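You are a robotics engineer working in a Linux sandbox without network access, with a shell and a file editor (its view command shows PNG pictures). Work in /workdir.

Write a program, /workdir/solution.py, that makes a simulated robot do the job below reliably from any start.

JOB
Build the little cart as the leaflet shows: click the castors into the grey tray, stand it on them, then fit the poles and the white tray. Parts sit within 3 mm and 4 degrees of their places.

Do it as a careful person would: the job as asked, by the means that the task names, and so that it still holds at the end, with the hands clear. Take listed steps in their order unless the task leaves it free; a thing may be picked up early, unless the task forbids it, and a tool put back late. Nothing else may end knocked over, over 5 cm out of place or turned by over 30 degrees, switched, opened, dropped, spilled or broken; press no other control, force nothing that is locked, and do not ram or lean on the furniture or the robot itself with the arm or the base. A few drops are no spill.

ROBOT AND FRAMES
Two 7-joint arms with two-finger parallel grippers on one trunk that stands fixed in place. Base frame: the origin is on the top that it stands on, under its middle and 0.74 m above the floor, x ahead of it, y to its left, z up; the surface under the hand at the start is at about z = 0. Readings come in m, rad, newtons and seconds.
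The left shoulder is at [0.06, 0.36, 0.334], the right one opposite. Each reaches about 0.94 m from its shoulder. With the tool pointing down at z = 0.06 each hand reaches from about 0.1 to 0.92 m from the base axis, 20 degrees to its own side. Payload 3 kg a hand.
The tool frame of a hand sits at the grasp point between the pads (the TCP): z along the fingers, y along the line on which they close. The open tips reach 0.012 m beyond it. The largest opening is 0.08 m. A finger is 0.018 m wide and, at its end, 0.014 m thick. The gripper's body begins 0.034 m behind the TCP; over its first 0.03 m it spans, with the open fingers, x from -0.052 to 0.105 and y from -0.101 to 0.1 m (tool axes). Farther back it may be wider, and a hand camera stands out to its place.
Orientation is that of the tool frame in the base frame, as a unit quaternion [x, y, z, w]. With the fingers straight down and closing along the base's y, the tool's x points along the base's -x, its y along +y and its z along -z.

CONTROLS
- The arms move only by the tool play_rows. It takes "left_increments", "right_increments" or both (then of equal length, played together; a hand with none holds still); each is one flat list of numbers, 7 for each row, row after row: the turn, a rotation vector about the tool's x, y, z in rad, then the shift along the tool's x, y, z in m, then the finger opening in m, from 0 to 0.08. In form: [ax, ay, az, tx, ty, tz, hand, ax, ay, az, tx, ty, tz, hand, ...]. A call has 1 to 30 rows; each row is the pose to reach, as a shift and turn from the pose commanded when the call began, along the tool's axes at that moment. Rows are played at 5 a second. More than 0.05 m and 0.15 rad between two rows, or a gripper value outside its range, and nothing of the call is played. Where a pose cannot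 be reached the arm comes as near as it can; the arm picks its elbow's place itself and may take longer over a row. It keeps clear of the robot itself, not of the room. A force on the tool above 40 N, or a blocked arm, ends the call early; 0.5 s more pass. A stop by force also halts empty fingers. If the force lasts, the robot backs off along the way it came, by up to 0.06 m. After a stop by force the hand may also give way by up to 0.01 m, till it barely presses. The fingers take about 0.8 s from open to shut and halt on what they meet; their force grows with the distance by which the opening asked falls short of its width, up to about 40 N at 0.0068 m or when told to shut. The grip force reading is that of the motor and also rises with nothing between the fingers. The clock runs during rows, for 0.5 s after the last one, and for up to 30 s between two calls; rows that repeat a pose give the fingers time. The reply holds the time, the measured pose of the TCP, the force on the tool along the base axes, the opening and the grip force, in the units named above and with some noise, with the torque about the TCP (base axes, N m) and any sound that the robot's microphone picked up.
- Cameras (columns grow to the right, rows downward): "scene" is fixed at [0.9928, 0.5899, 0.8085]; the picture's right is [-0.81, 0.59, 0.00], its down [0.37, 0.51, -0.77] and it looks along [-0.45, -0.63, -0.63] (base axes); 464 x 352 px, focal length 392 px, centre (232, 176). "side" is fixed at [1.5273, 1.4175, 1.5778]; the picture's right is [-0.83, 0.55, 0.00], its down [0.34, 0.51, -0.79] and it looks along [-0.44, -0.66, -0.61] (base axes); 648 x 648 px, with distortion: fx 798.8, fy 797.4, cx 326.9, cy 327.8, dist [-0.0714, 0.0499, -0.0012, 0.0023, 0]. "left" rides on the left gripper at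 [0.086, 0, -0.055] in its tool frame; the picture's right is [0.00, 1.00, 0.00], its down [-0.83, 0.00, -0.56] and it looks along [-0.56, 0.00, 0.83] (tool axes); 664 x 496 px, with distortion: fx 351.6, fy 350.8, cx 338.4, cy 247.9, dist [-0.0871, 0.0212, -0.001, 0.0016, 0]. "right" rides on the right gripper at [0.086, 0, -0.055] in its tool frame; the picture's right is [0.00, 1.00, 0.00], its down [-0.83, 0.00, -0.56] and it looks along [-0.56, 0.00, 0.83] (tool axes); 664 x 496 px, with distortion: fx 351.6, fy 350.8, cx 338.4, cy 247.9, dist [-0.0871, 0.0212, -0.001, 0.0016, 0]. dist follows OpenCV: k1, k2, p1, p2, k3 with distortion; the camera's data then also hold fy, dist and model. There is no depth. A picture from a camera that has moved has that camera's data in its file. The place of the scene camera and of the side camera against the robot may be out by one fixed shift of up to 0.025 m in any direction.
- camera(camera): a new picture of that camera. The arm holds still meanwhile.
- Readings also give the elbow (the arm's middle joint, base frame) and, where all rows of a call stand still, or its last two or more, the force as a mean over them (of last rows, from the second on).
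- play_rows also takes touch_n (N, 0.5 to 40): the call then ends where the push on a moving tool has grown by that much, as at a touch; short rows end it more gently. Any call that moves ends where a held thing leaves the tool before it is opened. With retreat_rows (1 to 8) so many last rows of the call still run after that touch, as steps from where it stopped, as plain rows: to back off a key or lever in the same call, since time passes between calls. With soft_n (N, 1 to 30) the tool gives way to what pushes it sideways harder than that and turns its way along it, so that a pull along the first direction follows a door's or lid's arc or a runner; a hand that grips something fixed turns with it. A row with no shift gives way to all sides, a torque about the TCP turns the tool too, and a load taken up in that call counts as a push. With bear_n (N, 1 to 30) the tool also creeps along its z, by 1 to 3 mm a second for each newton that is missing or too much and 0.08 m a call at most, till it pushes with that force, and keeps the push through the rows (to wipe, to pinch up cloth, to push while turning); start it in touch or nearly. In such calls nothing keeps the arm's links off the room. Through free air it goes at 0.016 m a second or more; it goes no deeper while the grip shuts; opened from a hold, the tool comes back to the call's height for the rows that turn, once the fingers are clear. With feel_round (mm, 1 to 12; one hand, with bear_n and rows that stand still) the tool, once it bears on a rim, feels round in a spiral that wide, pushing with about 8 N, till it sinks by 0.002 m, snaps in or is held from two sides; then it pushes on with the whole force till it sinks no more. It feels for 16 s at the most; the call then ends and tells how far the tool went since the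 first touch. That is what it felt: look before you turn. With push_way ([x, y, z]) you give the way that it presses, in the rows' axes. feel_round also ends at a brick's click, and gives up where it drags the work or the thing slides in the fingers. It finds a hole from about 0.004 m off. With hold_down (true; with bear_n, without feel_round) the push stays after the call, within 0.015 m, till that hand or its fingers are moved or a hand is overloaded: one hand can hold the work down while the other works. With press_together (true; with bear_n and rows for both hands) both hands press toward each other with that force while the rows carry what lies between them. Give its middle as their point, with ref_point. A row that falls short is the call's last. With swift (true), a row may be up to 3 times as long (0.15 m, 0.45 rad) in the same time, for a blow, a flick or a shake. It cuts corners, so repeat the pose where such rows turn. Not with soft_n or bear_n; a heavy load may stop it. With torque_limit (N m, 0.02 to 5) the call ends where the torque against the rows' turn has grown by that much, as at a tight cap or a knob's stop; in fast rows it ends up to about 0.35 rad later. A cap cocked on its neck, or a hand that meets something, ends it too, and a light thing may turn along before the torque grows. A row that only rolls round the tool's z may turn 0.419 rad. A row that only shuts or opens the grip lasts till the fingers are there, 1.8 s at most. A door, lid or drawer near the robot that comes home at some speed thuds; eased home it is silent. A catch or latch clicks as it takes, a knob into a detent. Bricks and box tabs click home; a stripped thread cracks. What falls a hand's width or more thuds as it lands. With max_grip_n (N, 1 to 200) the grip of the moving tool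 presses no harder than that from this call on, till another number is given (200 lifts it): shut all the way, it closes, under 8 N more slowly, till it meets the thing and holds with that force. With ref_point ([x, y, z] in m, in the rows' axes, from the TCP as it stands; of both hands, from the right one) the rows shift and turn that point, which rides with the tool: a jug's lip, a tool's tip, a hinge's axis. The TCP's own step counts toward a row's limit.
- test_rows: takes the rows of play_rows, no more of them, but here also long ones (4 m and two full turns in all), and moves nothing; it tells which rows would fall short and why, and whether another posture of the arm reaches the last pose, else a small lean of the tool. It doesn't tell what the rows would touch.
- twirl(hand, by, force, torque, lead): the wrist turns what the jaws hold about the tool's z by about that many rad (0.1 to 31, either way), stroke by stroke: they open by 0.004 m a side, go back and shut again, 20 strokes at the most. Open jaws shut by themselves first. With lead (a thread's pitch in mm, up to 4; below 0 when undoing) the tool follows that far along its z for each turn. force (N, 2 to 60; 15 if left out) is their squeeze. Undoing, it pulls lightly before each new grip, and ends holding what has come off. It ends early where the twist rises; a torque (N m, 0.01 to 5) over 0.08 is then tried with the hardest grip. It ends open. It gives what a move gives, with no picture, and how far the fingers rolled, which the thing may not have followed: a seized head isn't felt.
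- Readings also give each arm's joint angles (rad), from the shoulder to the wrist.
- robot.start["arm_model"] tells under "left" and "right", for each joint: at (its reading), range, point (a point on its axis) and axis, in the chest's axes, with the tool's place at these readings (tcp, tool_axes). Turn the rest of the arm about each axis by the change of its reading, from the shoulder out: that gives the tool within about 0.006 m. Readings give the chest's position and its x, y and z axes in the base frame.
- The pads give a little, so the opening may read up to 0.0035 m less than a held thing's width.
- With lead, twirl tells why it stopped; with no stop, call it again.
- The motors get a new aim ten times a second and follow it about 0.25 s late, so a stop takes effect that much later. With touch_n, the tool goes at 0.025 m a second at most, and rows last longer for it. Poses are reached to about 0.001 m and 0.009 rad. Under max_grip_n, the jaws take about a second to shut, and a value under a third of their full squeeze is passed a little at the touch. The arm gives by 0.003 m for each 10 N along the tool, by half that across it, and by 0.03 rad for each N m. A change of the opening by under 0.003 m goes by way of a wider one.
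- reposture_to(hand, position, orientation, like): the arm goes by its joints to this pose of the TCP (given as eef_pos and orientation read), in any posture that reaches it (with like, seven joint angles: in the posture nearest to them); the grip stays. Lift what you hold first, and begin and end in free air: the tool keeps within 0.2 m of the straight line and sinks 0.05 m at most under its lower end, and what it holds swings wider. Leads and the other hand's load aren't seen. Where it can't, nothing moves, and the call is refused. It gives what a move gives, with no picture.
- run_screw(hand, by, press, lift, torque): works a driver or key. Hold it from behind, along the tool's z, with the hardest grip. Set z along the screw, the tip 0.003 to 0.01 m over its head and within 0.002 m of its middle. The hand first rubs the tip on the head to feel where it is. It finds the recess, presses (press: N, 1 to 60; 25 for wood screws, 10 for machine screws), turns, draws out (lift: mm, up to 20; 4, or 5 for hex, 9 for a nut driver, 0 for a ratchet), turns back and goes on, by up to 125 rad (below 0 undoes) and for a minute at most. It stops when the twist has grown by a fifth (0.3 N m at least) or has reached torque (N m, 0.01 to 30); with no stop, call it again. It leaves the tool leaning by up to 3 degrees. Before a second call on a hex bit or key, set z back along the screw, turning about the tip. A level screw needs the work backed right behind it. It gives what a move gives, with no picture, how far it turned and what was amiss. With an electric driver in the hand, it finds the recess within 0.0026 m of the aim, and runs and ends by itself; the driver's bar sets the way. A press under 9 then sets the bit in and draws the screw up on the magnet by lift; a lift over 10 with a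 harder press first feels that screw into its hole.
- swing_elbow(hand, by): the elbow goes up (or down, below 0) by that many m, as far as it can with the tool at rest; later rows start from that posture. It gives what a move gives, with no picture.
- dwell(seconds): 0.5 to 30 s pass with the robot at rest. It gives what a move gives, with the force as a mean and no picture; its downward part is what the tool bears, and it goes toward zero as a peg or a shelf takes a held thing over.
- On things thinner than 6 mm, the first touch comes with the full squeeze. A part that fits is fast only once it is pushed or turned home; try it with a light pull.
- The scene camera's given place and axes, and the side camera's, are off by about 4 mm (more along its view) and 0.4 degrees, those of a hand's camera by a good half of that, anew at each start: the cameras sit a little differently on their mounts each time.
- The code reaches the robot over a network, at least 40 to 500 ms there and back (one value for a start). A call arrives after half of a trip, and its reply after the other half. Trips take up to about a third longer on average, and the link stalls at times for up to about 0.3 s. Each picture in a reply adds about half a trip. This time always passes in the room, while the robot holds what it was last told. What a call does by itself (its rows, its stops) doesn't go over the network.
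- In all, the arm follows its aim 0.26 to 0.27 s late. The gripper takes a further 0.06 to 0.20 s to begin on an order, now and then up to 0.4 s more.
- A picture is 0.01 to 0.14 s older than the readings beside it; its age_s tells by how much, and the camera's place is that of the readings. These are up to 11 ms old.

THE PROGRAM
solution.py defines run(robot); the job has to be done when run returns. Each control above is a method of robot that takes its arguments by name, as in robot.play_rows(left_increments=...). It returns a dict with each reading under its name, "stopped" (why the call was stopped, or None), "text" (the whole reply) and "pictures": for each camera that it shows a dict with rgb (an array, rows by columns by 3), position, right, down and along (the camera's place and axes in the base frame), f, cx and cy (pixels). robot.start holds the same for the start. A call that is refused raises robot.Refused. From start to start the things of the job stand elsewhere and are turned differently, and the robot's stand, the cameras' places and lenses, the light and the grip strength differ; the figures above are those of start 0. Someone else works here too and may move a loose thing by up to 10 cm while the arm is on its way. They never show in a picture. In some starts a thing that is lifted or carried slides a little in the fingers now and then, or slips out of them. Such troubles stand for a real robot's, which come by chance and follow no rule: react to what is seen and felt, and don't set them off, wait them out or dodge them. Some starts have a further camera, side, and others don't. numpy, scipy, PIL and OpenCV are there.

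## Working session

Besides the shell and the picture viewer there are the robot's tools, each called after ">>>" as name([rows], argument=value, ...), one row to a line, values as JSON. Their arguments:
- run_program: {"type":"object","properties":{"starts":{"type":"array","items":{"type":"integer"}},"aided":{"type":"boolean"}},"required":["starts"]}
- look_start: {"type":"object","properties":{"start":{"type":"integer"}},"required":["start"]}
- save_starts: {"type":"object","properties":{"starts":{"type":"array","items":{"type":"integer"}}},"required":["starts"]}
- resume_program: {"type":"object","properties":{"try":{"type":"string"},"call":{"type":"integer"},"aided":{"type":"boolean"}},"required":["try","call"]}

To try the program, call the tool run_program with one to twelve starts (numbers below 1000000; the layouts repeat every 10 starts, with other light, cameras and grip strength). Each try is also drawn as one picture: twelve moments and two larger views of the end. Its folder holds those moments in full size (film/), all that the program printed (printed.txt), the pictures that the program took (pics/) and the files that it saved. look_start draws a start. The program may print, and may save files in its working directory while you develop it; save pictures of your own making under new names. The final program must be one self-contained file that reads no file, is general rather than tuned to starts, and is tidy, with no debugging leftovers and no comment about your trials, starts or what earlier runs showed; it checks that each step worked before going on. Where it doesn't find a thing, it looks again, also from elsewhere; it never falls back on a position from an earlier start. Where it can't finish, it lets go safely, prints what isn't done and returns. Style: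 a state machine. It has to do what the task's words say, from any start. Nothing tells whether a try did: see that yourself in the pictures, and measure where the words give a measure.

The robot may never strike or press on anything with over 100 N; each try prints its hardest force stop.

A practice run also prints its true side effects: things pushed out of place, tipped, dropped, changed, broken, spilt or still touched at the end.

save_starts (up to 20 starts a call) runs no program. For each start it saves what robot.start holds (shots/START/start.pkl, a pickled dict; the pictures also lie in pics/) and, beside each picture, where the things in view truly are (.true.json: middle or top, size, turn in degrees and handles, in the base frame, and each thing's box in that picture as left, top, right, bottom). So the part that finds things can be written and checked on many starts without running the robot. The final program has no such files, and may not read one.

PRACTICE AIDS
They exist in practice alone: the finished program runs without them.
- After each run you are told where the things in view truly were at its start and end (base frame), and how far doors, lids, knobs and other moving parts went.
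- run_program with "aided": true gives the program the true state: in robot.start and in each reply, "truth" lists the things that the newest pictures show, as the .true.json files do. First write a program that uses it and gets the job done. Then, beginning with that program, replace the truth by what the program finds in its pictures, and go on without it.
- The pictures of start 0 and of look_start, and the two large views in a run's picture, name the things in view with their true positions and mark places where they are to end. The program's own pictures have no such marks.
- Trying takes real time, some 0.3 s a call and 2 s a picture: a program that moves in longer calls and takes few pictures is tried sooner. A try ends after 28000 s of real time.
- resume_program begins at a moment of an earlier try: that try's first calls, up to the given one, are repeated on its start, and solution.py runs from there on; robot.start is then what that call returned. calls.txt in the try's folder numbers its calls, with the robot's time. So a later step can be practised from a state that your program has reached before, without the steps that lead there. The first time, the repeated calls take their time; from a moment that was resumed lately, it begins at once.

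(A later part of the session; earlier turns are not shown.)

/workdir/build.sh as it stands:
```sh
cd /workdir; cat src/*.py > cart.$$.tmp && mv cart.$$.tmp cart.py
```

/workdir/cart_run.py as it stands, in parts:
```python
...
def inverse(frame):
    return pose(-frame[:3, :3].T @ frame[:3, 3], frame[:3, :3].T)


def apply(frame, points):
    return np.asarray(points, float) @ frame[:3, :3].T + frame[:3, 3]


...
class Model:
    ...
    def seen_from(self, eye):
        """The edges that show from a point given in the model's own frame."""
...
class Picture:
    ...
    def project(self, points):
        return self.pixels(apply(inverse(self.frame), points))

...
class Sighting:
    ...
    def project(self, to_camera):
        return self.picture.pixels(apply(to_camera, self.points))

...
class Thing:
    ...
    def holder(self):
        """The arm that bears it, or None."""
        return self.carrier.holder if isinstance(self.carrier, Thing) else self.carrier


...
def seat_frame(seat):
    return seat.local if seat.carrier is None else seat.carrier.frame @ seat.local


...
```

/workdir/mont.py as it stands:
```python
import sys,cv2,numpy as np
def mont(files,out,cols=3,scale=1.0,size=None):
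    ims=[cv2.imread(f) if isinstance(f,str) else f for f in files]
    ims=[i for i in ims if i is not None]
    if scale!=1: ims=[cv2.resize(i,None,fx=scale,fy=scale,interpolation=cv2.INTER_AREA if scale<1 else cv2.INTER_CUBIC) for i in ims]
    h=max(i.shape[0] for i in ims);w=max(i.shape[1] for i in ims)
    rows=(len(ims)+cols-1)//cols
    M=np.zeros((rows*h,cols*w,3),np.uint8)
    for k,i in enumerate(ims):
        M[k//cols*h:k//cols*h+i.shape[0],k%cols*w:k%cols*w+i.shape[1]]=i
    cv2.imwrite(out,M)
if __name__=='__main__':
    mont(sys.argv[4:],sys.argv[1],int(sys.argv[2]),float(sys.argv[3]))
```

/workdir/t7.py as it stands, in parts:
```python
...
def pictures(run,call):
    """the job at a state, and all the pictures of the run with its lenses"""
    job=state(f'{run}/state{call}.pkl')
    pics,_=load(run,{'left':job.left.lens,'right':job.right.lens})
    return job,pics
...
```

```bash
cd /workdir && cat t69.py && cat t7.py && cat src/b_models.py
```

```text
from t7 import *
run,call=sys.argv[1],int(sys.argv[2]); ks=[int(a) for a in sys.argv[3:]]
job,pics=pictures(run,call); part=job.part; side=part.holder.side
hand=pics[ks[0]].tool; T=hand@part.local; P=[pics[k] for k in ks]
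for p in P:
    if p.hand!=side: p.robot=list(p.robot)+[s.moved(hand) for s in HAND_SOLIDS+finger_solids(0.0354)]
scr=job.scene.screens()
F,s=fit(part.model,T,P,IN_HAND,0.004,scr,hand); print(s)
ims=[]
for p in P:
    S=Sighting(p,part.model,inverse(p.frame)@F,0.0,scr); F1,s1=fit(part.model,T,[p],NEAR,0.004,scr,hand)
    print(p.hand,len(S.points),round(support([S]),2),round(s1,2),np.round((F1-F)[:3,3]*1000,1),gap_between(F1,F)[1])
    r=0.045*350/np.linalg.norm(p.eye-F[:3,3]); sc=220/r
    ims.append(cv2.resize(draw(p,[(part.model,F)],sc,r,1.0,scr),(440,440)))
cv2.imwrite('v/a.png',np.hstack(ims))
from off import *
import sys, devrun
sys.modules['cart']=cart
def state(path):
    name,job=pickle.load(open('runs/'+path,'rb')); devrun.relink(cart,job); sc=job.scene; [job.__dict__.setdefault(k,[]) for k in ("failed_picks","hemmed_in","parking")]; job.__dict__.setdefault("cart_placed",False); job.__dict__.setdefault("parts_fitted",0); sc.__dict__.setdefault("disturbed",False)
    for t in sc.things+[sc.grey,sc.white,sc.board]:
        if not hasattr(t.model,'name'):
          for n in devrun.MODELS:
            m=getattr(cart,n,None)
            if m and m.edges.shape==t.model.edges.shape and np.allclose(m.edges,t.model.edges): t.model=m
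    return job
def show(job,arm,part):
    t=time.time(); pl=job.planner(arm,part); t1=time.time(); plan=pl.choose(part.frame)
    print(arm.side,part.kind,part.centre,part.frame[:3,2],'time',round(t1-t,1),round(time.time()-t1,1),[len(x) for x in pl.tiers],len(pl.grasps))
    if plan:
        a,b=part.frame@plan.grasp.frame,seat_frame(plan.seat)@plan.grasp.frame
        print('   tilts',round(tilt(a)),round(tilt(b)),'yaws',round(yaw_of(a)),round(yaw_of(b)),plan.grasp[1:4],'seat',getattr(plan.seat.carrier,'kind',None),seat_frame(plan.seat)[:3,3],seat_frame(plan.seat)[:3,2])
    return plan
def pictures(run,call):
    """the job at a state, and all the pictures of the run with its lenses"""
    job=state(f'{run}/state{call}.pkl')
    pics,_=load(run,{'left':job.left.lens,'right':job.right.lens})
    return job,pics
def at(run,k,cal=None):
    """job at the last state before picture k, and that picture"""
    import re
    tr=open(f'runs/{run}/trace.txt').read()
    call=[int(a) for a,b in re.findall(r'== \w+ call (\d+) pic (\d+)',tr) if int(b)<=k][-1]
    job=state(f'{run}/state{call}.pkl'); L=cal or {'left':job.left.lens,'right':job.right.lens}
    pics,_=load(run,L); p=pics[k]; arm=getattr(job,p.hand); p.load=[s.moved(p.tool) for s in arm.load]
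    return job,p
# ------------------------------------------------------------------------------ models
# An edge is a set of rows: point, tangent, outward direction, and whether the outward side
# is the brighter (1), the darker (-1) or either (0).  Shapes are written in mm.

def ring(centre, axis, radius, shade=0, arc=(0, 360), spacing=2.0, x_hint=None):
    count = max(3, int(np.radians(arc[1] - arc[0]) * radius / spacing))
    a = np.radians(arc[0] + (np.arange(count) + 0.5) / count * (arc[1] - arc[0]))
    frame = axes(axis, x_hint)
    outward = np.column_stack([np.cos(a), np.sin(a), 0 * a]) @ frame.T
    points = (np.array(centre) + radius * outward) * MM
    return np.column_stack([points, np.cross(frame[:, 2], outward), outward, np.full(count, shade)])


def line(a, b, outward, shade=0, spacing=6.0):
    a, b = np.array(a, float), np.array(b, float)
    count = max(2, int(np.linalg.norm(b - a) / spacing))
    points = (a + ((np.arange(count) + 0.5) / count)[:, None] * (b - a)) * MM
    return np.column_stack([points, np.tile(np.r_[unit(b - a), unit(outward), shade], (count, 1))])


def outline(xs, ys, z, corner=0.0, shade=0, spacing=6.0):
    """A level rectangle with rounded corners."""
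    edges = []
    for x, side in zip(xs, (-X, X)):
        edges.append(line((x, ys[0] + corner, z), (x, ys[1] - corner, z), side, shade, spacing))
    for y, side in zip(ys, (-Y, Y)):
        edges.append(line((xs[0] + corner, y, z), (xs[1] - corner, y, z), side, shade, spacing))
    if corner:
        for (i, j), start in zip(((1, 1), (0, 1), (0, 0), (1, 0)), range(0, 360, 90)):
            centre = (xs[i] + corner * (1 - 2 * i), ys[j] + corner * (1 - 2 * j), z)
            edges.append(ring(centre, Z, corner, shade, (start, start + 90), spacing / 2))
    return np.vstack(edges)


class Model:
    """The solids of a thing, its fixed edges, and the rods whose flanks show as edges.

    A flank is (rod, shade, lowest z, highest z).  The screens are what hides an edge.
    """

    def __init__(self, solids, edges, flanks=(), spacing=2.0, screens=None):
        self.solids, self.edges, self.flanks, self.spacing = solids, np.vstack(edges), flanks, spacing
        self.screens = solids if screens is None else screens

    def at(self, frame):
        return [solid.moved(frame) for solid in self.solids]

    def edges_toward(self, eye):
        return self.edges

    def seen_from(self, eye):
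        """The edges that show from a point given in the model's own frame."""
        edges = [self.edges_toward(eye)]
        for solid, shade, lowest, highest in self.flanks:
            centre, axis, (radius, half) = solid.frame[:3, 3], solid.frame[:3, 2], solid.half[1:]
            toward = (eye - centre) - ((eye - centre) @ axis) * axis
            cosine = radius / (np.linalg.norm(toward) + 1e-9)
            for side in (-1, 1) if cosine < 0.9 else ():
                outward = cosine * unit(toward) + side * np.sqrt(1 - cosine ** 2) * np.cross(axis, unit(toward))
                ends = [(centre + radius * outward + end * half * axis) / MM for end in (-1, 1)]
                flank = line(*ends, outward, shade, self.spacing)
                edges.append(flank[(flank[:, 2] > lowest * MM) & (flank[:, 2] < highest * MM)])
        edges = np.vstack(edges)
        return edges[~hidden(self.screens, eye, edges[:, :3], -0.3 * MM)]


# A tray: origin between the tops of its corner posts, z out of the open side, x along it.
CORNERS = [(-123, -78), (123, -78), (123, 78), (-123, 78)]
POSTS = np.array([(x, y, 0) for x, y in CORNERS]) * MM
RIB_Y = 0.040
WALL_Y = 0.093
SOCKET_DEPTH = 0.024
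WHITE_SOCKET_DEPTH = 0.020


class Tray(Model):
    """A tray, which shows other edges on its open side than on its belly."""

    def __init__(self, height, rim, belly, inside, holes):
        shell = [box((-134, 134), (-89, 89), (belly, belly + 3))]
        for side in (-1, 1):
            shell += [box((-125, 125), (91.5 * side, 94.5 * side), (belly, rim)),
                      box((136.5 * side, 139.5 * side), (-80, 80), (belly, rim)),
                      box((-100, 100), (38 * side, 42 * side), (1.2 - height, belly))]
        posts = [rod((x, y, -height), (x, y, 0), 12) for x, y in CORNERS]
        cores = [rod((x, y, 2.5 - height), (x, y, -2.5), 12) for x, y in CORNERS]
        walls = [outline((-139.5, 139.5), (-94.5, 94.5), z, 15.7) for z in (rim, belly)]
        flanks = [(post, 0, -height, belly - 1) for post in posts]
        super().__init__(shell + posts, inside + walls, flanks, 2.5, shell + cores)
        ribs = [outline((-99.6, 99.6), (y - 1.9, y + 1.9), 1.2 - height, 0, -1) for y in (-40, 40)]
        self.underside = np.vstack([ring((x, y, -height), Z, 12, -1) for x, y in CORNERS] + holes + ribs + walls)
        self.hull = box((-139.5, 139.5), (-94.5, 94.5), (belly, rim))
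        self.height, self.rim = height * MM, rim * MM

    def edges_toward(self, eye):
        return self.edges if eye[2] > self.hull.frame[2, 3] else self.underside


GREY_TRAY = Tray(42, -6.1, -28,
                 [ring((x, y, 0), Z, radius, shade) for x, y in CORNERS for radius, shade in ((12, -1), (8.65, 1))]
                 + [outline((-136.7, 136.7), (-91.7, 91.7), -6, 13, 1)],
                 [ring((x, y, -40.6), Z, 4.2, 1, spacing=1.0) for x, y in CORNERS])
WHITE_TRAY = Tray(41, -0.5, -21.5,
                  [ring((x, y, 0), Z, 11.8, -1) for x, y in CORNERS]
                  + [outline((-136.4, 136.4), (-91.4, 91.4), -0.5, 13, 1)],
                  [ring((x, y, -41), Z, 8.65, 1) for x, y in CORNERS])

# The parts board: origin under its middle, x from the poles' block to the castors' block.
BOARD_BLOCKS = [((-155, 155), (-95, 95), 8.4), ((15, 135), (-70, 70), 24.8), ((-140, -20), (-70, 70), 39)]
BOARD_HOLES = [(x, y) for x in (115, 35) for y in (40, -40)]
BOARD = Model([box(xs, ys, (0, z)) for xs, ys, z in BOARD_BLOCKS],
              [outline(xs, ys, z) for xs, ys, z in BOARD_BLOCKS]
              + [ring((x, y, 24.8), Z, 4.65, 1, spacing=1.5) for x, y in BOARD_HOLES])
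BOARD_POLE_HOLES = [(x, y) for x in (-45, -115) for y in (40, -40)]
BOARD_HOLE_MOUTHS = [rod((x, y, 38), (x, y, 40), 9) for x, y in BOARD_POLE_HOLES]

# A castor: origin in the middle of the axle, z along the stem, x toward the stem's side.
WHEEL_RADIUS = 0.0205
WHEEL_WIDTH = 0.036
SHOULDER = np.array([0.010, 0.0, 0.0265])
HOOD = rod((0, -16.9, 0), (0, 16.9, 0), 22.4)
HOOD_LIP = -5.0
NECK = rod((10, 0, 10), (10, 0, 26.5), 10.3)
STEM = rod((10, 0, 26.5), (10, 0, 38.5), 3.9)
TAB = box((-29.2, -16), (-3.5, 3.5), (12, 15.8))


def castor():
    edges = [ring((10, 0, 26.4), Z, 9.8, spacing=1.5), ring((10, 0, 38.2), Z, 3.5, spacing=0.7)]
    edges += [line((-29.2, -3.5, z), (-29.2, 3.5, z), -X, 0, 1.5) for z in (12, 15.8)]
    flanks = [(rod((0, -4.1, 0), (0, 4.1, 0), 19.8), 0, -30, HOOD_LIP), (HOOD, 0, HOOD_LIP, 30),
              (NECK, 0, 17, 25.5), (STEM, 0, 26.5, 37.5)]
    for side in (-1, 1):
        hub = ring((0, 4.1 * side, 0), Y, 19.8, -1, (16, 164), 1.5, X)
        hub[:, 6:9] = side * Y
        edges += [hub, ring((0, 17.55 * side, 0), Y, 20.05, 1, (16, 164), 1.5, X),
                  ring((0, 17.7 * side, 0), Y, 20, 1, (167, 373), 2, X),
                  ring((0, 16.9 * side, 0), Y, 22.4, 0, (167, 373), 2, X)]
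        edges += [line((x * side, -16.9, z), (x * side, 16.9, z), -Z, 0, 2) for x, z in ((21.83, -5.04), (20.36, -4.7))]
        edges += [line((-29.2, 3.5 * side, z), (-19, 3.5 * side, z), side * Y, 0, 1.5) for z in (12, 15.8)]
        flanks.append((rod((0, 4.1 * side, 0), (0, 16.5 * side, 0), 20.5), 1, -30, HOOD_LIP))
    screens = [rod((0, -17.5, 0), (0, 17.5, 0), 19.6), rod((10, 0, 10), (10, 0, 26), 9.7),
               rod((10, 0, 26), (10, 0, 38), 3.6), TAB]
    screens += [rod((x, -16.8, z), (x, 16.8, z), 17.5) for x, z in ((-3.7, 2.8), (0, 4.6), (3.7, 2.8))]
    return Model([rod((0, -18, 1), (0, 18, 1), 21.5), NECK, STEM], edges, flanks, 1.5, screens)


def castor_paint():
    """Rows of point, normal and paint on a castor: 0 is dark, 1 light, 2 either of them, 3 red."""
    def painted(solid, paint, spacing, keep):
        points, normals = solid.skin(spacing * MM)
        rows = np.column_stack([points, normals, np.full(len(points), paint)])
        return rows[keep(points, np.abs(normals[:, 1]) > 0.9)]

    def tread(points, on_end):
        return ~on_end & (points[:, 2] < (HOOD_LIP - 1) * MM)

    def outside(points, _):
        return HOOD.distance(points) > 0

    return np.vstack([
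        painted(rod((0, -15.6, 0), (0, -6.8, 0), 20), 0, 4.5, tread),
        painted(rod((0, 6.8, 0), (0, 15.6, 0), 20), 0, 4.5, tread),
        painted(rod((0, -2, 0), (0, 2, 0), 19.5), 1, 4.5, tread),
        painted(rod((0, -17.5, 0), (0, 17.5, 0), 19.5), 0, 4.5, lambda _, on_end: on_end),
        painted(rod((0, -15, 0), (0, 15, 0), 22), 1, 4.5, lambda p, on_end: ~on_end & (p[:, 2] > (HOOD_LIP + 1) * MM)),
        painted(rod((10, 0, 10), (10, 0, 25.5), 9), 2, 4.5, outside),
        painted(rod((10, 0, 28), (10, 0, 37), 3), 2, 3.0, outside),
        painted(box((-28.5, -20), (-2.4, 2.4), (13, 15)), 3, 2.5, outside)])


CASTOR = castor()
CASTOR_PAINT = castor_paint()

# A pole: origin in its middle, z along it.
POLE_LENGTH = 0.180
POLE_RADIUS = 0.008
POLE_SPINE = np.outer(np.linspace(-1, 1, 24), Z) * (POLE_LENGTH / 2 - POLE_RADIUS)
POLE = Model([rod((0, 0, -90), (0, 0, 90), 8)],
             [ring((0, 0, z * end), Z, radius, spacing=1.0) for z, radius in ((87.5, 8), (90, 6.3)) for end in (-1, 1)],
             [(rod((0, 0, -87), (0, 0, 87), 8), 0, -90, 90)], 4.0,
             [rod((0, 0, -87.5), (0, 0, 87.5), 8), rod((0, 0, -90), (0, 0, 90), 6.3)])

# Where the parts sit on the board and in the grey tray, in the frames of these.
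BOARD_CASTOR_SEATS = [pose(np.array([x, y, 25]) * MM, turn(X, 180)) @ pose(-SHOULDER) for x, y in BOARD_HOLES]
BOARD_POLE_SEATS = [pose(np.array([x, y, 99]) * MM) for x, y in BOARD_POLE_HOLES]
CART_CASTOR_SEATS = [pose([x * MM, y * MM, -GREY_TRAY.height], turn(Z, 90)) @ pose(-SHOULDER) for x, y in CORNERS]
CART_POLE_SEATS = [pose([x * MM, y * MM, POLE_LENGTH / 2 - SOCKET_DEPTH]) for x, y in CORNERS]


def finger_solids(opening):
    """The two fingers in the tool's frame."""
    inner = opening / 2 / MM
    solids = []
    for side in (-1, 1):
        solids.append(box((-9, 9), (side * inner, side * (inner + 14)), (-8, 12)))
        shank = pose(np.array([0, side * (inner + 16), -19]) * MM, turn(X, 26 * side))
        solids.append(Solid(shank, np.array([10.5, 4.5, 15]) * MM))
        solids.append(box((-11, 11), (side * (inner + 11), side * (inner + 27)), (-36, -24)))
    return solids


CAMERA_AT = np.array([0.086, 0.0, -0.055])
CAMERA_LOOKS = unit([-0.56, 0.0, 0.83])
HAND_SOLIDS = [box((-21, 21), (-101, 101), (-70, -34)), box((-29, 29), (-101, 101), (-108, -70)),
               box((-53, -21), (-19, 19), (-79, -41)), rod((25, 0, -95), (88, 0, -70), 6),
               Solid(pose(np.array([93, 0, -65]) * MM, turn(Y, -34)), np.array([13, 17, 13]) * MM),
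               box((-38, 38), (-94, 0), (-150, -110)), box((-6, 6), (0, 104), (-130, -108)),
               rod((0, 0, -108), (0, 0, -295), 47)]
```

```bash
cd /workdir && cat src/c_pictures.py && sed -n 168,270p src/h_job.py
```

```text
# ---------------------------------------------------------------------------- pictures

# Tints are log(red / green) and log(blue / green), counted from white.
WOOD = np.array([0.21, -0.30])


class Lens:
    """What is learnt about one hand camera: how it sits on its mount, and its colours."""

    def __init__(self):
        self.correction = np.eye(4)
        self.white = None
        self.table = None

    def learn_colours(self, pictures):
        """Take white from the open fingers, and the table's tint from the commonest one below."""
        shanks = [(0.0105, 0.0565 * side, -0.02) for side in (-1, 1)]
        self.white = np.median([p.read(p.colours, p.project(apply(p.tool, shanks))) for p in pictures], (0, 1))
        spots = np.array(list(itertools.product(np.arange(0.3, 0.7, 0.01), np.arange(-0.6, 0.5, 0.01), [0.0])))
        tints = np.vstack([p.read(p.tint, p.project(spots[p.shows(spots)])) for p in pictures])
        tints = tints[(np.linalg.norm(tints, axis=1) > 0.12) & (tints @ WOOD < 0.5 * WOOD @ WOOD)]
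        if len(tints) < 100:
            raise Trouble("the table top does not show")
        self.table = np.median(tints, 0)


class Picture:
    """One picture of a hand camera, with the solids of the robot and of the hand's load that block its view."""

    def __init__(self, data, lens, tool_pose, robot=(), load=()):
        self.lens, self.tool, self.robot, self.load = lens, tool_pose, robot, load
        self.rgb = data["rgb"].astype(np.float32)
        left, _, right = np.linalg.svd(np.column_stack([data["right"], data["down"], data["along"]]))
        self.given = pose(data["position"], left @ right)
        self.focal = np.array([data["f"], data.get("fy", data["f"])], float)
        self.centre = np.array([data["cx"], data["cy"]], float) - 0.5
        self.dist = np.array(data.get("dist", np.zeros(5)), float)
        self.size = np.array(self.rgb.shape[1::-1])
        self.smooth = cv2.GaussianBlur(self.rgb, (0, 0), 0.7)
        logs = np.log(self.smooth + 6)
        self.colours = np.dstack([logs[..., ::2] - logs[..., 1:2], logs.mean(-1)])

    @property
    def tint(self):
        return self.colours[..., :2] - self.lens.white[:2]

    def share_of(self, tint):
        """How far each pixel is on the way from white to this tint, from 0 to 1."""
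        return np.clip(self.tint @ (tint / (tint @ tint)), 0, 1).astype(np.float32)

    @property
    def frame(self):
        return self.given @ self.lens.correction

    @property
    def eye(self):
        return self.frame[:3, 3]

    def pixels(self, local):
        """Where points given in the camera's own frame show."""
        depth = np.maximum(local[..., 2], 1e-3)
        x, y = np.clip(local[..., 0] / depth, -2, 2), np.clip(local[..., 1] / depth, -2, 2)
        k1, k2, p1, p2, k3 = self.dist
        r2 = x * x + y * y
        radial = 1 + r2 * (k1 + r2 * (k2 + r2 * k3))
        bent = np.stack([x * radial + 2 * p1 * x * y + p2 * (r2 + 2 * x * x),
                         y * radial + p1 * (r2 + 2 * y * y) + 2 * p2 * x * y], -1)
        return np.where((local[..., 2] > 0.01)[..., None], bent * self.focal + self.centre, -1e3)

    def project(self, points):
        return self.pixels(apply(inverse(self.frame), points))

    def rays(self, pixels):
        """The directions in which these pixels look."""
        plain = ((pixels - self.centre) / self.focal).reshape(-1, 1, 2)
        plain = cv2.undistortPoints(plain, np.eye(3), self.dist).reshape(pixels.shape)
        return np.insert(plain, 2, 1.0, -1) @ self.frame[:3, :3].T

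    def inside(self, pixels, margin=3):
        return ((pixels > margin) & (pixels < self.size - 1 - margin)).all(-1)

    def shows(self, points, screens=()):
        """Which points are in the picture and behind neither the robot, its load nor the given solids."""
        shown = self.inside(self.project(points))
        for solids, grown in ((self.robot, 2 * MM), (self.load, MM), (screens, -0.5 * MM)):
            shown[shown] = ~hidden(solids, self.eye, points[shown], grown)
        return shown

    def of_the_load(self):
        """The same picture, for a look at what the hand holds."""
        twin = copy.copy(self)
        twin.load = ()
        return twin

    @staticmethod
    def read(image, pixels):
        flat = pixels.reshape(-1, 2).astype(np.float32)
        count = len(flat)
        flat = np.vstack([flat, np.zeros((256 - count % 256, 2), np.float32)]).reshape(-1, 256, 2)
        values = cv2.remap(image, flat, None, cv2.INTER_LINEAR, borderMode=cv2.BORDER_REPLICATE)
        return values.reshape(-1, *image.shape[2:])[:count].reshape(pixels.shape[:-1] + image.shape[2:])

    def step_across(self, pixels, normals, shades, reach):
        """Look along the normals for the step in colour that best matches each edge point.

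        Returns how far out it lies, in pixels, and how strong it is.
        """
        far = np.ceil(2.5 * reach.max(initial=1.0)) + 1.5
        offsets = np.arange(-far, far + 0.1, 0.5)
        spots = pixels[:, None] + offsets[:, None] * normals[:, None]
        along = normals[:, None, ::-1] * (1, -1)
        colours = sum(self.read(self.smooth, spots + k * along) for k in (-1, 0, 1)) / 3
        change = colours[:, 2:] - colours[:, :-2]
        level = colours.mean((1, 2))[:, None] + 25
        bright = change.mean(-1)
        tint = np.linalg.norm(change - bright[..., None], axis=-1)
        wanted = np.where(shades[:, None] * bright >= 0, np.abs(bright), 0)
        strength = np.hypot(wanted, 1.5 * tint) / level
        before, middle, after = strength[:, :-2], strength[:, 1:-1], strength[:, 2:]
        places = offsets[2:-2]
        merit = np.where((middle >= before) & (middle > after), np.sqrt(middle), 0)
        best = (merit * np.exp(-0.5 * (places / reach[:, None]) ** 2)).argmax(1)
        rows = np.arange(len(pixels))
        before, middle, after = before[rows, best], middle[rows, best], after[rows, best]
        fine = np.clip(0.25 * (before - after) / np.minimum(before - 2 * middle + after, -1e-6), -0.25, 0.25)
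        return places[best] + fine, middle * (merit[rows, best] > 0)


class Sighting:
    """The edges of a model matched to one picture."""

    def __init__(self, picture, model, to_camera, within=0.0, screens=()):
        self.picture = picture
        edges = model.seen_from(inverse(to_camera)[:3, 3])
        edges = edges[picture.shows(apply(picture.frame @ to_camera, edges[:, :3]), screens)]
        self.points = edges[:, :3]
        pixels = self.project(to_camera)
        tangents, outward = (picture.pixels(apply(to_camera, self.points + 0.1 * MM * edges[:, k:k + 3])) - pixels
                             for k in (3, 6))
        normals = unit(tangents)[:, ::-1] * (1, -1)
        self.normals = normals * np.where((normals * outward).sum(1) < 0, -1, 1)[:, None]
        scale = picture.focal[0] / apply(to_camera, self.points)[:, 2]
        self.reach, self.tolerance = np.clip(within * scale, 1.0, 20.0), np.maximum(0.45 * MM * scale, 1.0)
        self.lengths = np.minimum(np.linalg.norm(tangents, axis=1) / (0.1 * MM * scale), 1.0)
        self.offsets, self.strengths = picture.step_across(pixels, self.normals, edges[:, 9], self.reach)
        self.targets = (pixels * self.normals).sum(1) + self.offsets
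        self.weights = self.lengths * np.clip(self.strengths / 0.05, 0, 1)

    def project(self, to_camera):
        return self.picture.pixels(apply(to_camera, self.points))

    def misses(self, to_camera):
        return (self.project(to_camera) * self.normals).sum(1) - self.targets

    def agreeing(self):
        return (np.abs(self.offsets) < self.tolerance) * np.clip(self.strengths / 0.03, 0, 1)


def adjust(views, to_camera, sigmas, spread, screens=()):
    """Find the values that lay the models' edges on those of the pictures.

    views lists (picture, model); to_camera(values, k) is the model's pose in the camera of
    view k; sigmas is the scatter expected of each value, and spread how far an edge may lie
    from its place at first.  Returns the values and the sightings at them.
    """
    sigmas = np.array(sigmas, float)
    values = np.zeros(len(sigmas))
    nudges = np.eye(len(sigmas)) * 1e-5

    def sight(within):
        return [Sighting(picture, model, to_camera(values, k), within, screens)
                for k, (picture, model) in enumerate(views)]

    for within in [spread, *np.geomspace(spread, 0.0004, 2 + int(np.log(spread / 0.0004) / 0.5)), 0.0]:
        sightings = sight(within)

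        def misses(at):
            return np.concatenate([s.misses(to_camera(at, k)) for k, s in enumerate(sightings)])

        miss = misses(values)
        slopes = np.column_stack([(misses(values + nudge) - miss) / 1e-5 for nudge in nudges])
        trust = np.concatenate([s.weights for s in sightings]) * 0.25
        reach = np.concatenate([s.reach for s in sightings])
        step = np.zeros(len(sigmas))
        for _ in range(5):
            weights = trust / (1 + ((miss + slopes @ step) / (0.5 * reach)) ** 2) ** 2
            weighted = slopes.T * weights
            step = -np.linalg.solve(weighted @ slopes + np.diag(sigmas ** -2), weighted @ miss + values / sigmas ** 2)
        values = values + step
    return values, sight(0.0)


def support(sightings):
    """The share of the edges in view that lie on an edge of the picture."""
    return float(sum(s.lengths @ s.agreeing() for s in sightings) / max(sum(s.lengths.sum() for s in sightings), 32))


# How far a thing may lie from where it is expected: along three axes, then about them (rad).
FLAT = (0.02, 0.02, 0.001, 0.002, 0.002, 0.1)
IN_A_HOLE = (0.002, 0.002, 0.001, 0.05, 0.05, 0.1)
NEAR = (0.003, 0.003, 0.003, 0.05, 0.05, 0.05)
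IN_HAND = (0.004, 0.001, 0.004, 0.04, 0.08, 0.05)
TILTED = (0.005, 0.005, 0.01, 0.08, 0.08, 0.05)
FREE = (0.02, 0.02, 0.02, 0.2, 0.2, 0.2)


def fit(model, guess, pictures, sigmas=FREE, spread=0.005, screens=(), pivot=None):
    """The pose near the guess at which the model matches the pictures, and its support.

    The sigmas count in the frame of the pivot, which is the guess itself unless given.
    """
    pivot = guess if pivot is None else pivot
    starts, local = [inverse(picture.frame) @ pivot for picture in pictures], inverse(pivot) @ guess
    values, sightings = adjust([(picture, model) for picture in pictures], lambda v, k: starts[k] @ twist(v) @ local,
                               sigmas, spread, screens)
    return pivot @ twist(values) @ local, support(sightings)


def fit_in_hand(model, guess, pictures, spread, screens, hand):
    """The same for a thing in a hand, where the two arms may be a little off against each other.

    Also returns how far each picture's camera stands off its place, against the first one's.
    """
    def to_camera(values, k):
        return inverse(shifted(pictures[k].frame, foreign[k] * values[6:])) @ hand @ twist(values) @ local

    foreign, local = [picture.lens is not pictures[0].lens for picture in pictures], inverse(hand) @ guess
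    values, sightings = adjust([(picture, model) for picture in pictures], to_camera,
                               IN_HAND + (0.002,) * 3, spread, screens)
    return hand @ twist(values) @ local, support(sightings), np.outer(foreign, values[6:])


def best_of(fits):
    return max(fits, key=lambda found: found[1])


def calibrate(lens, pictures, model, guess):
    """Correct the camera's seat on its mount from views of one tray from several sides."""
    starts = [inverse(picture.given) @ guess for picture in pictures]
    before = inverse(lens.correction)
    values, sightings = adjust([(picture, model) for picture in pictures],
                               lambda v, k: twist(v[:6]) @ before @ starts[k] @ twist(v[6:]),
                               (0.003,) * 3 + (0.005,) * 3 + FLAT, 0.006)
    lens.correction = inverse(twist(values[:6]) @ before)
    return guess @ twist(values[6:]), support(sightings)


                      for frame in scene.free_seats(grey, CART_CASTOR_SEATS)],
                     [Seat(board, frame @ pose(SHOULDER, turn(Z, yaw)) @ pose(-SHOULDER), 0.011, 5.0)
                      for frame in scene.free_seats(board, BOARD_CASTOR_SEATS) for yaw in range(0, 360, 30)],
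                     [Seat(None, frame) for frame in scene.belly_seats(part, stances)]
                     + self.table_seats(part, stances, part.centre)]
        elif part.kind == "pole":
            tiers = [self.pole_seats(grey, CART_POLE_SEATS, SOCKET_DEPTH),
                     self.pole_seats(board, BOARD_POLE_SEATS, 0.03),
                     self.table_seats(part, spun(POLE_AT_REST, 45), part.centre)]
        elif part is grey:
            tiers = [self.table_seats(part, spun(pose(CART_HEIGHT * Z, turn(Z, 90)), 180), CART_PLACE),
                     self.air_seats(arm)]
        else:
            tiers = [[Seat(grey, frame, WHITE_SOCKET_DEPTH, 5.0) for frame in spun(pose(TOP_ABOVE_CART * Z), 180)],
                     self.air_seats(arm)]
        return Planner(scene, arm, part, tiers, self.failed_picks)

    def pole_seats(self, carrier, frames, depth):
        return [Seat(carrier, turned @ pose(rotation=turn(X, end)), depth, 6.0, 2 * (carrier.frame @ frame)[0, 3])
                for frame in self.scene.free_seats(carrier, frames) for turned in spun(frame, 30) for end in (0, 180)]

    def table_seats(self, part, stances, near):
        step, depth = (5, 0.02) if part in self.scene.trays else (15, 0.0)
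        places = self.scene.table_seats(part, stances, near, step)
        return [Seat(None, frame, depth, cost=cost) for frame, cost in places]

    @staticmethod
    def air_seats(giver):
        """Where a hand may hold a tray with its open side toward the other hand: low, and best on its long side."""
        on_edge = turn(X, 90 * giver.sign)
        return [Seat(None, pose(place, on_edge @ turn(Z, roll)), cost=25 * place[2] + 8 * place[1] + roll % 180 / 90)
                for place in HANDOVER_PLACES for roll in range(0, 360, 90)]

    # ---- fetching

    def fetch_castor(self):
        """Those on the board go first, which makes room for the loose ones."""
        scene = self.scene
        for stray in sorted(scene.on(None, "stray"), key=lambda thing: -thing.centre[0]):
            if scene.count("castor") < 4 and not scene.on(scene.board, "castor"):
                self.identify(stray)
        return self.fetch(scene.on(scene.board, "castor") + scene.on(None, "castor"), "castor")

    def identify(self, stray):
        """Look closely at a loose thing, and enter how it lies if it is a castor.  Tells whether it is."""
        scene, frame, share = self.scene, stray.frame, 0.0
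        pictures = self.look_at(self.use(self.arms_for(stray.centre)[0]), stray.centre, 0.22, 2)
        if pictures:
            floors = [solid for thing in (scene.board, *scene.trays) for solid in thing.solids]
            frame, share = best_of([locate_castor(stray.centre, pictures, scene.screens(stray), floors),
                                    fit(CASTOR, stray.frame, pictures, NEAR, 0.004, scene.screens(stray))])
        print("stray", stray.centre, frame[:3, 3], frame[:3, 2], share)  # dev
        if share > SURE:
            stray.kind, stray.model = "castor", CASTOR
            stray.put(frame, None)
        else:
            stray.kind = "unknown"
        return share > SURE

    def fetch_grey_tray(self):
        return self.fetch([self.scene.grey], "grey tray")

    def seek_pole(self):
        """Look for a lost pole round whatever is not explained, then in the grey tray, then at the board."""
        scene = self.scene
        places = [thing.centre for thing in scene.things if thing.kind in ("stray", "unknown")]
        scene.unknown = [anything_below(0.25)]
        for place in places[:2] + [scene.grey.centre, scene.board.centre, scene.white.centre]:
            arm = self.use(self.arms_for(place)[0])
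            pictures = self.look_round(arm, place * (1, 1, 0) + 0.06 * Z, 0.42)
            guess = scene.guess_pole(pictures)
            if guess is not None and scene.enter_pole(guess, pictures + self.look_at(arm, guess[:3, 3], 0.28, 2)):
                scene.unknown = []
                return self.decide
        raise Trouble("a pole is not found")

    def fetch_pole(self):
        return self.fetch(self.scene.on(None, "pole") + self.scene.on(self.scene.board, "pole"), "pole")

    def fetch_white_tray(self):
        return self.fetch([self.scene.white], "white tray")

    def fetch(self, parts, name):
        """Take one of the parts.  If the hands have no room at them, even after a second look, make some."""
        if not parts:
            raise Trouble(f"no further {name} is found")
        self.parking = []
        if self.pick_up(parts):
            self.hemmed_in = []
            return self.decide
        first_time, self.hemmed_in, self.failed_picks = not self.hemmed_in, parts, []
        if first_time or parts[0] in self.scene.trays:
            raise Trouble(f"there is no way to take a {name}")
        return self.make_room

    def make_room(self):
        """Take a tray that is in the way, to put it down a little aside."""
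        parts, self.hemmed_in = self.hemmed_in, []
        for rank, part in itertools.product((0, 1), parts):
            for tray, seats in clearings(self.scene, self.use(self.arms_for(part.centre)[rank]), part):
                self.parking = seats
                if self.pick_up([tray]):
                    return self.decide
```

```bash
cd /workdir && cat off.py | head -60; cat > t71.py <<'E'
from t7 import *
run,call=sys.argv[1],int(sys.argv[2]); ks=[int(a) for a in sys.argv[3:]]
job,pics=pictures(run,call); part=job.part; side=part.holder.side
hand=pics[ks[0]].tool; T=hand@part.local; P=[pics[k] for k in ks]
g=job.scene.grey
print(job.grasp, seat_frame(job.seat), T)
ims=[]
for p in P:
    c=p.project(T[:3,3]-0.02*Z); r=0.075*350/np.linalg.norm(p.eye-T[:3,3]); sc=300/r
    M=np.array([[sc,0,300-sc*c[0]],[0,sc,300-sc*c[1]]]); im=cv2.warpAffine(p.rgb[...,::-1].astype(np.uint8),M,(600,600),flags=cv2.INTER_CUBIC)
    for m,F,col in ((part.model,T,(0,255,0)),(g.model,g.frame,(0,0,255))):
        e=m.seen_from(apply(inverse(F),p.eye)); 
        for q in p.project(apply(F,e[:,:3])): cv2.circle(im,tuple(int(round(v)) for v in M@np.r_[q,1]),1,col,-1)
    ims.append(im)
cv2.imwrite('v/a.png',np.hstack(ims))
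E
python t71.py 040_start60 129 32 33 34; grep -A3 "feel_round" runs/040_start60/trace.txt | cut -c1-400 | head -20; grep -E "^(113|128|140)" runs/040_start60/calls.txt | cut -c1-600
```

```text
import pickle,time,os
os.system('sh /workdir/build.sh')
from cart import *
import cart, dev
from mont import mont
def load(path,lenses=None):
    if os.path.exists(f'/workdir/runs/{path}/log.pks'):
        log=[]; f=open(f'/workdir/runs/{path}/log.pks','rb')
        try:
            while True: log.append(pickle.load(f))
        except (EOFError,pickle.UnpicklingError): pass
    else: log=pickle.load(open(f'/workdir/runs/{path}/log.pkl','rb'))
    lenses=lenses or {'left':Lens(),'right':Lens()}
    out=[]
    for l in log:
        h=l['cam']
        if h not in lenses: continue
        T=dev.pose_of(l['rd'],h); T[:3,3]=np.array(l['pic']['position'])-T[:3,:3]@CAMERA_AT
        p=Picture(l['pic'],lenses[h],T,[q.moved(T) for q in finger_solids(l['rd'][h+'_grip_width'])]); p.tag=l['tag']; p.call=l.get('call'); p.hand=h; p.truth=l['truth']; p.rd=l['rd']; p.data=l['pic']; out.append(p)
    return out,lenses
def truths(pics,name):
    out=[]
    for p in pics:
        for t in p.truth or []:
            if name in t['name'] and t['centre'] not in [a['centre'] for a in out]: out.append(t)
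    return out
def draw(p,items,scale=2,crop=None,gain=1.0,screens=()):
    """items: (model, frame)"""
    im=np.clip(255*(p.rgb[...,::-1]*gain/255)**0.8,0,255).astype(np.uint8)
    im=cv2.resize(im,None,fx=scale,fy=scale,interpolation=cv2.INTER_CUBIC); allp=[]
    for m,T in items:
        tc=inverse(p.frame)@T; s=Sighting(p,m,tc,0.0,screens); px=s.project(tc); ok=s.agreeing()>0.5
        for q,o in zip(px,ok):
            cv2.circle(im,tuple(int(round(v)) for v in (q+0.5)*scale-0.5),1,(0,255,0) if o else (0,0,255),-1)
        allp.append(px)
    if crop is not None:
        if np.isscalar(crop):
            a=np.vstack(allp); c=(a.min(0)+a.max(0))/2 if len(a) else p.size/2; crop=(c[0],c[1],crop)
        im=cv2.getRectSubPix(im,(int(2*crop[2]*scale),int(2*crop[2]*scale)),(float(int(crop[0]*scale)),float(int(crop[1]*scale))))
    return im
def desc(T): return f"{np.round(T[:3,3]*1000,2)} yaw {heading(T[:3,0]):.2f} z {np.round(T[:3,2],3)}"

def bgr(p,g=0.75): return np.clip(255*(p.rgb[...,::-1]/255)**g,0,255).astype(np.uint8)
np.set_printoptions(precision=4,suppress=True,linewidth=200)
Grasp(frame=array([[ 0.7092, -0.0021,  0.705 , -0.0045],
       [ 0.0076,  1.    , -0.0046,  0.0001],
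       [-0.705 ,  0.0086,  0.7092, -0.0009],
       [ 0.    ,  0.    ,  0.    ,  1.    ]]), opening=0.056, width=0.0358, cost=2.3, rough=False) [[ 0.9906 -0.137   0.0009  0.5459]
 [-0.137  -0.9906 -0.0003  0.037 ]
 [ 0.0009  0.0002 -1.      0.0691]
 [ 0.      0.      0.      1.    ]] [[ 0.9942 -0.1072 -0.0015  0.5401]
 [-0.1072 -0.9942  0.0042  0.0401]
 [-0.002  -0.004  -1.      0.1058]
 [ 0.      0.      0.      1.    ]]
  [113] play_ r 253.9 {'bear_n': 10.0, 'feel_round': 3, 'push_way': [-0.7036026316110677, 0.01181981425691935, 0.7104953404357491]} stopped in row 2 (right hand): it sank and bears again, or is held fro [0.5336, 0.0387, 0.0691] F [0.4, 0.7, 1.4] [0.01, 0.07, 0.01] g 0.0358 ['the right tool went since the first touch: [-0.0014, -0.0027, -0.0104]']
  felt [-1.9 -1.8 -0.2] False t: 253.9
left_eef_pos: [0.4499, 0.4295, 0.3794]
left_orientation: [0.383, 0.924, 0.001, -0.002]
--
  [128] play_ r 286.8 {'bear_n': 10.0, 'feel_round': 3, 'push_way': [-0.7056193356655396, 0.008476635294024232, 0.7085404009574998]} stopped in row 2 (right hand): it sank and bears again, or is held fro [0.5408, 0.0351, 0.0694] F [-0.3, 0.3, 1.5] [0.0, 0.12, 0.02] g 0.0358 ['the right tool went since the first touch: [-0.0002, -0.0037, -0.0099]']
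  felt [-0.6 -2.5 -0.1] False t: 286.8
left_eef_pos: [0.5939, 0.1579, 0.296]
left_orientation: [0.841, 0.535, -0.073, 0.046]
--
  [140] play_ r 318.6 {'bear_n': 10.0, 'feel_round': 3, 'push_way': [-0.7005669049308123, 0.0046070920673985044, 0.7135718509150598]} stopped in row 2 (right hand): it sank and bears again, or is held fro [0.55, 0.0303, 0.0693] F [-1.0, 0.2, -0.3] [0.08, 0.1, 0.02] g 0.0358 ['the right tool went since the first touch: [0.0012, -0.0041, -0.0101]']
  felt [ 1.3 -3.9 -0.1] False t: 318.6
left_eef_pos: [0.6001, 0.1557, 0.2962]
left_orientation: [0.841, 0.535, -0.072, 0.047]
113 253.9 s play_rows
128 286.8 s play_rows
140 318.6 s play_rows
```

View /workdir/v/a.png

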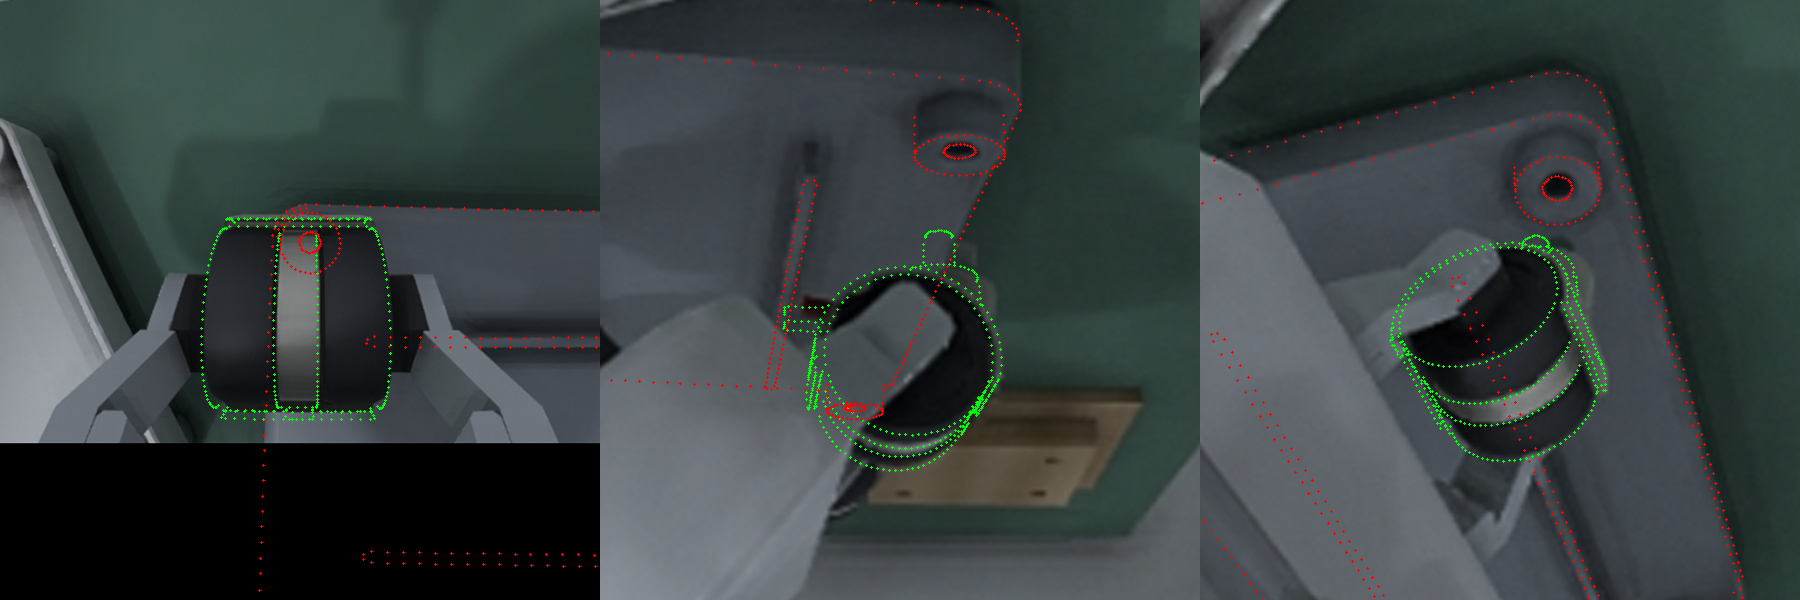

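```bash
cd /workdir && cat t70.py && grep -n "def " src/d_search.py && sed -n '/^def paint_misfit/,/^def /p;/^def locate_castor/,/^def /p' src/d_search.py; grep -n "PAINT" src/*.py
```

```text
from t7 import *
import re
for run in sys.argv[1:]:
    tr=open(f'runs/{run}/trace.txt').read(); S=re.findall(r'== (\w+) call (\d+) pic (\d+)',tr); allp=None
    for (n,c,k),(_,_,k2) in zip(S,S[1:]):
        if n!='place' or int(k2)-int(k)<3: continue
        job=state(f'{run}/state{c}.pkl')
        if allp is None: allp,_=load(run,{'left':job.left.lens,'right':job.right.lens})
        P=allp[int(k):int(k2)]; arm=job.part.holder; job.rig.reading=P[0].rd; arm.bias=arm.bias+P[0].tool[:3,3]-arm.tool[:3,3]
        for p in P:
            p.load=arm.placed(arm.load)
            if p.hand!=arm.side: p.robot=list(p.robot)+arm.solids
        print(run,c,job.part.kind)
        try: job.check_hold(P)
        except Trouble as e: print(e); continue
        car=job.seat.carrier; b=car.frame
        for Q in (P,P[:1],P[1:]):
            F,s=fit(car.model,b,Q,FLAT,0.004,job.scene.screens(car)); print('      tray',round(s,2),np.round((F@job.seat.local-b@job.seat.local)[:3,3]*1000,1),end='')
        print()
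7:def from_above(pictures, height, measure, screens=()):
14:def tablelike(picture):
18:def woodlike(picture):
22:def plasticlike(picture):
26:def covered(pictures, points):
31:def rectangles(image, half, count):
48:def search(model, pictures, measure, height, half, stances, taken=()):
53:    def judged(guess):
63:def unlike_tray(picture, pixels, darker_by):
69:def paints_in(picture, around, screens, by_tint):
96:def castor_likeness(rotations, centres, views):
110:def climb(judge, rotations, centres, stride, swing, flip):
129:def match_castor(near, pictures, screens, floors, by_tint):
134:    def judge(rotations, centres):
147:def locate_castor(near, pictures, screens, floors):
159:def under(points, grid):
164:def over_table(picture, table, screens):
173:def cover_in(picture, table, screens):
179:def sum_within(image, groups):
187:def locate_tray(model, wheels, pictures, table, screens, floors):
200:    def resting(rotations, centres):
204:    def judge(rotations, centres):
210:    def fitted(guess, spread):
227:def sharp_edges(picture, table, screens):
248:def pole_likeness(ends, views, count, floors=()):
265:def locate_pole(pictures, table, screens, floors, solids):
287:    def rods(centres, directions):
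290:    def merit(ends):
310:def table_top(pictures):
322:def heights(floors):
331:def grown(solids, by):
335:def patches(layers, least_share, least_area):
342:def unexplained(pictures, table, ground, solids):
353:def odd_patches(pictures, floor, solids):
def locate_castor(near, pictures, screens, floors):
    """The best of several such matches, each round the likeliest place so far."""
    found = []
    for by_tint in (True, False, True):
        found.append(match_castor(near, pictures, screens, floors, by_tint))
        frame, share = best_of(found)
        near = np.r_[frame[:2, 3], near[2]]
        if share > 0.75:
            break
    return frame, share


def under(points, grid):
src/b_models.py:173:CASTOR_PAINT = castor_paint()
src/d_search.py:98:    points, normals, kinds = CASTOR_PAINT[:, :3], CASTOR_PAINT[:, 3:6], CASTOR_PAINT[:, 6].astype(int)
```

```bash
cd /workdir && sed -n 60,158p src/d_search.py
```

```text
    return best_of(judged(guess) for guess in guesses if all(np.linalg.norm(guess[:3, 3] - p) > 0.075 for p in taken))


def unlike_tray(picture, pixels, darker_by):
    """How far each pixel is darker, or else creamier, than the tray that shows at some pixels; from 0 to 1."""
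    red, blue, level = np.moveaxis(picture.colours - np.median(picture.read(picture.colours, pixels), 0), -1, 0)
    return np.clip(np.maximum((-darker_by - level) / 0.25, (red - blue - 0.06) / 0.05), 0, 1)


def paints_in(picture, around, screens, by_tint):
    """How much better than its surroundings each pixel near a point matches each of a castor's paints.

    The light paint is told from the dark one by its tint, or else by its brightness.
    """
    red = np.clip((picture.tint[..., 0] - 0.3) / 0.15, 0, 1)
    plastic = np.clip(2 * plasticlike(picture) - 0.5, 0, 1) * (1 - red)
    square = np.array(list(itertools.product(np.arange(-0.06, 0.06, 0.002), repeat=2)))
    patch, radii = around + square @ picture.frame.T[:2, :3], np.linalg.norm(square, axis=1)
    pixels, open_to_view = picture.project(patch), picture.shows(patch, screens)
    own, beside = pixels[open_to_view & (radii < 0.028)], pixels[open_to_view & (radii > 0.04)]
    tray = beside[picture.read(plastic, beside) > 0.9]
    if len(tray) > 0.3 * len(beside):
        plastic = plastic * unlike_tray(picture, tray, 0.2)
    if by_tint:
        light = np.clip((picture.tint @ (1, -1) - 0.01) / 0.06, 0, 1)
    else:
        level = picture.colours[..., 2]
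        levels = picture.read(level, own)[picture.read(plastic, own) > 0.5]
        light = np.clip((level - np.percentile(levels if len(levels) else level, 90) + 0.75) / 0.35, 0, 1)
    paints = 2 * np.dstack([plastic * (1 - light), plastic * light - 3 * red, plastic, red]).astype(np.float32) - 1
    paints -= (picture.read(paints, beside) + 1).clip(0).sum(0) / max(2 * len(beside), 1)
    for pixel in pixels[~open_to_view].astype(int):
        cv2.circle(paints, tuple(pixel), 4, (0, 0, 0, 0), -1)
    return paints


def castor_likeness(rotations, centres, views):
    """How well castors at these poses match the colours of the pictures; 1 at best."""
    points, normals, kinds = CASTOR_PAINT[:, :3], CASTOR_PAINT[:, 3:6], CASTOR_PAINT[:, 6].astype(int)
    total = 0
    for picture, paints in views:
        eyes = np.einsum("fij,fi->fj", rotations, picture.eye - centres)[:, None]
        facing = np.maximum(unit(eyes)[:, 0] @ normals.T, 0)
        facing[:, kinds >= 2] *= ~HOOD.hides(eyes, points[kinds >= 2])
        facing[:, kinds == 1] *= ~TAB.hides(eyes, points[kinds == 1], 1.5 * MM)
        pixels = picture.project(points @ rotations.transpose(0, 2, 1) + centres[:, None])
        total += (picture.read(paints, pixels)[:, np.arange(len(kinds)), kinds] * facing).sum(1) / facing.sum(1)
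    return total / len(views)


def climb(judge, rotations, centres, stride, swing, flip):
    """Let poses wander toward a better score while the worse ones are given up; returns them, the best first.

    They move by about a stride and a swing (rad) at first.  The flip scales their axes to a twin that looks alike.
    """
    random, scores = np.random.default_rng(1), judge(rotations, centres)
    for survivors, size in zip(np.geomspace(700, 6, 50).astype(int), np.geomspace(1, 0.2, 50)):
        count = max(survivors, 120)
        kept = np.resize(np.argsort(-scores)[:survivors], count)
        rotations, centres, scores = rotations[kept], centres[kept], scores[kept]
        turned = rotations @ Rotation.from_rotvec(random.normal(size=(count, 3)) * swing * size).as_matrix()
        turned[random.random(count) < 0.1] *= flip
        moved = centres + random.normal(size=(count, 3)) * stride * size
        tried = judge(turned, moved)
        better = tried > scores
        rotations[better], centres[better], scores[better] = turned[better], moved[better], tried[better]
    return [pose(centres[k], rotations[k]) for k in np.argsort(-scores)]


def match_castor(near, pictures, screens, floors, by_tint):
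    """The pose of a castor on the floors near a point, and its support: first by its colours, then by its edges."""
    views = [(picture, paints_in(picture, near, screens, by_tint)) for picture in pictures]
    floors = [floor for floor in floors if floor.distance(near) < 0.06]

    def judge(rotations, centres):
        room = np.min([floor.distance(centres) for floor in floors] + [centres[:, 2]], axis=0)
        return castor_likeness(rotations, centres, views) - 50 * np.maximum(0.017 - room, 0)

    random = np.random.default_rng(0)
    starts = (Rotation.from_quat(random.normal(size=(1500, 4))).as_matrix(),
              near + random.normal(size=(1500, 3)) * (0.006, 0.006, 0.002))
    guesses = climb(judge, *starts, 0.004, 0.2, (-1, -1, 1))
    fits = [fit(CASTOR, guess, pictures, FREE, 0.002, screens) for guess in guesses[:4]]
    best = max(fits, key=lambda found: found[1] + judge(found[0][None, :3, :3], found[0][None, :3, 3])[0])
    return best_of([best, fit(CASTOR, best[0], pictures, FREE, 0.002, screens)])


def locate_castor(near, pictures, screens, floors):
    """The best of several such matches, each round the likeliest place so far."""
    found = []
    for by_tint in (True, False, True):
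        found.append(match_castor(near, pictures, screens, floors, by_tint))
        frame, share = best_of(found)
        near = np.r_[frame[:2, 3], near[2]]
        if share > 0.75:
            break
    return frame, share
```

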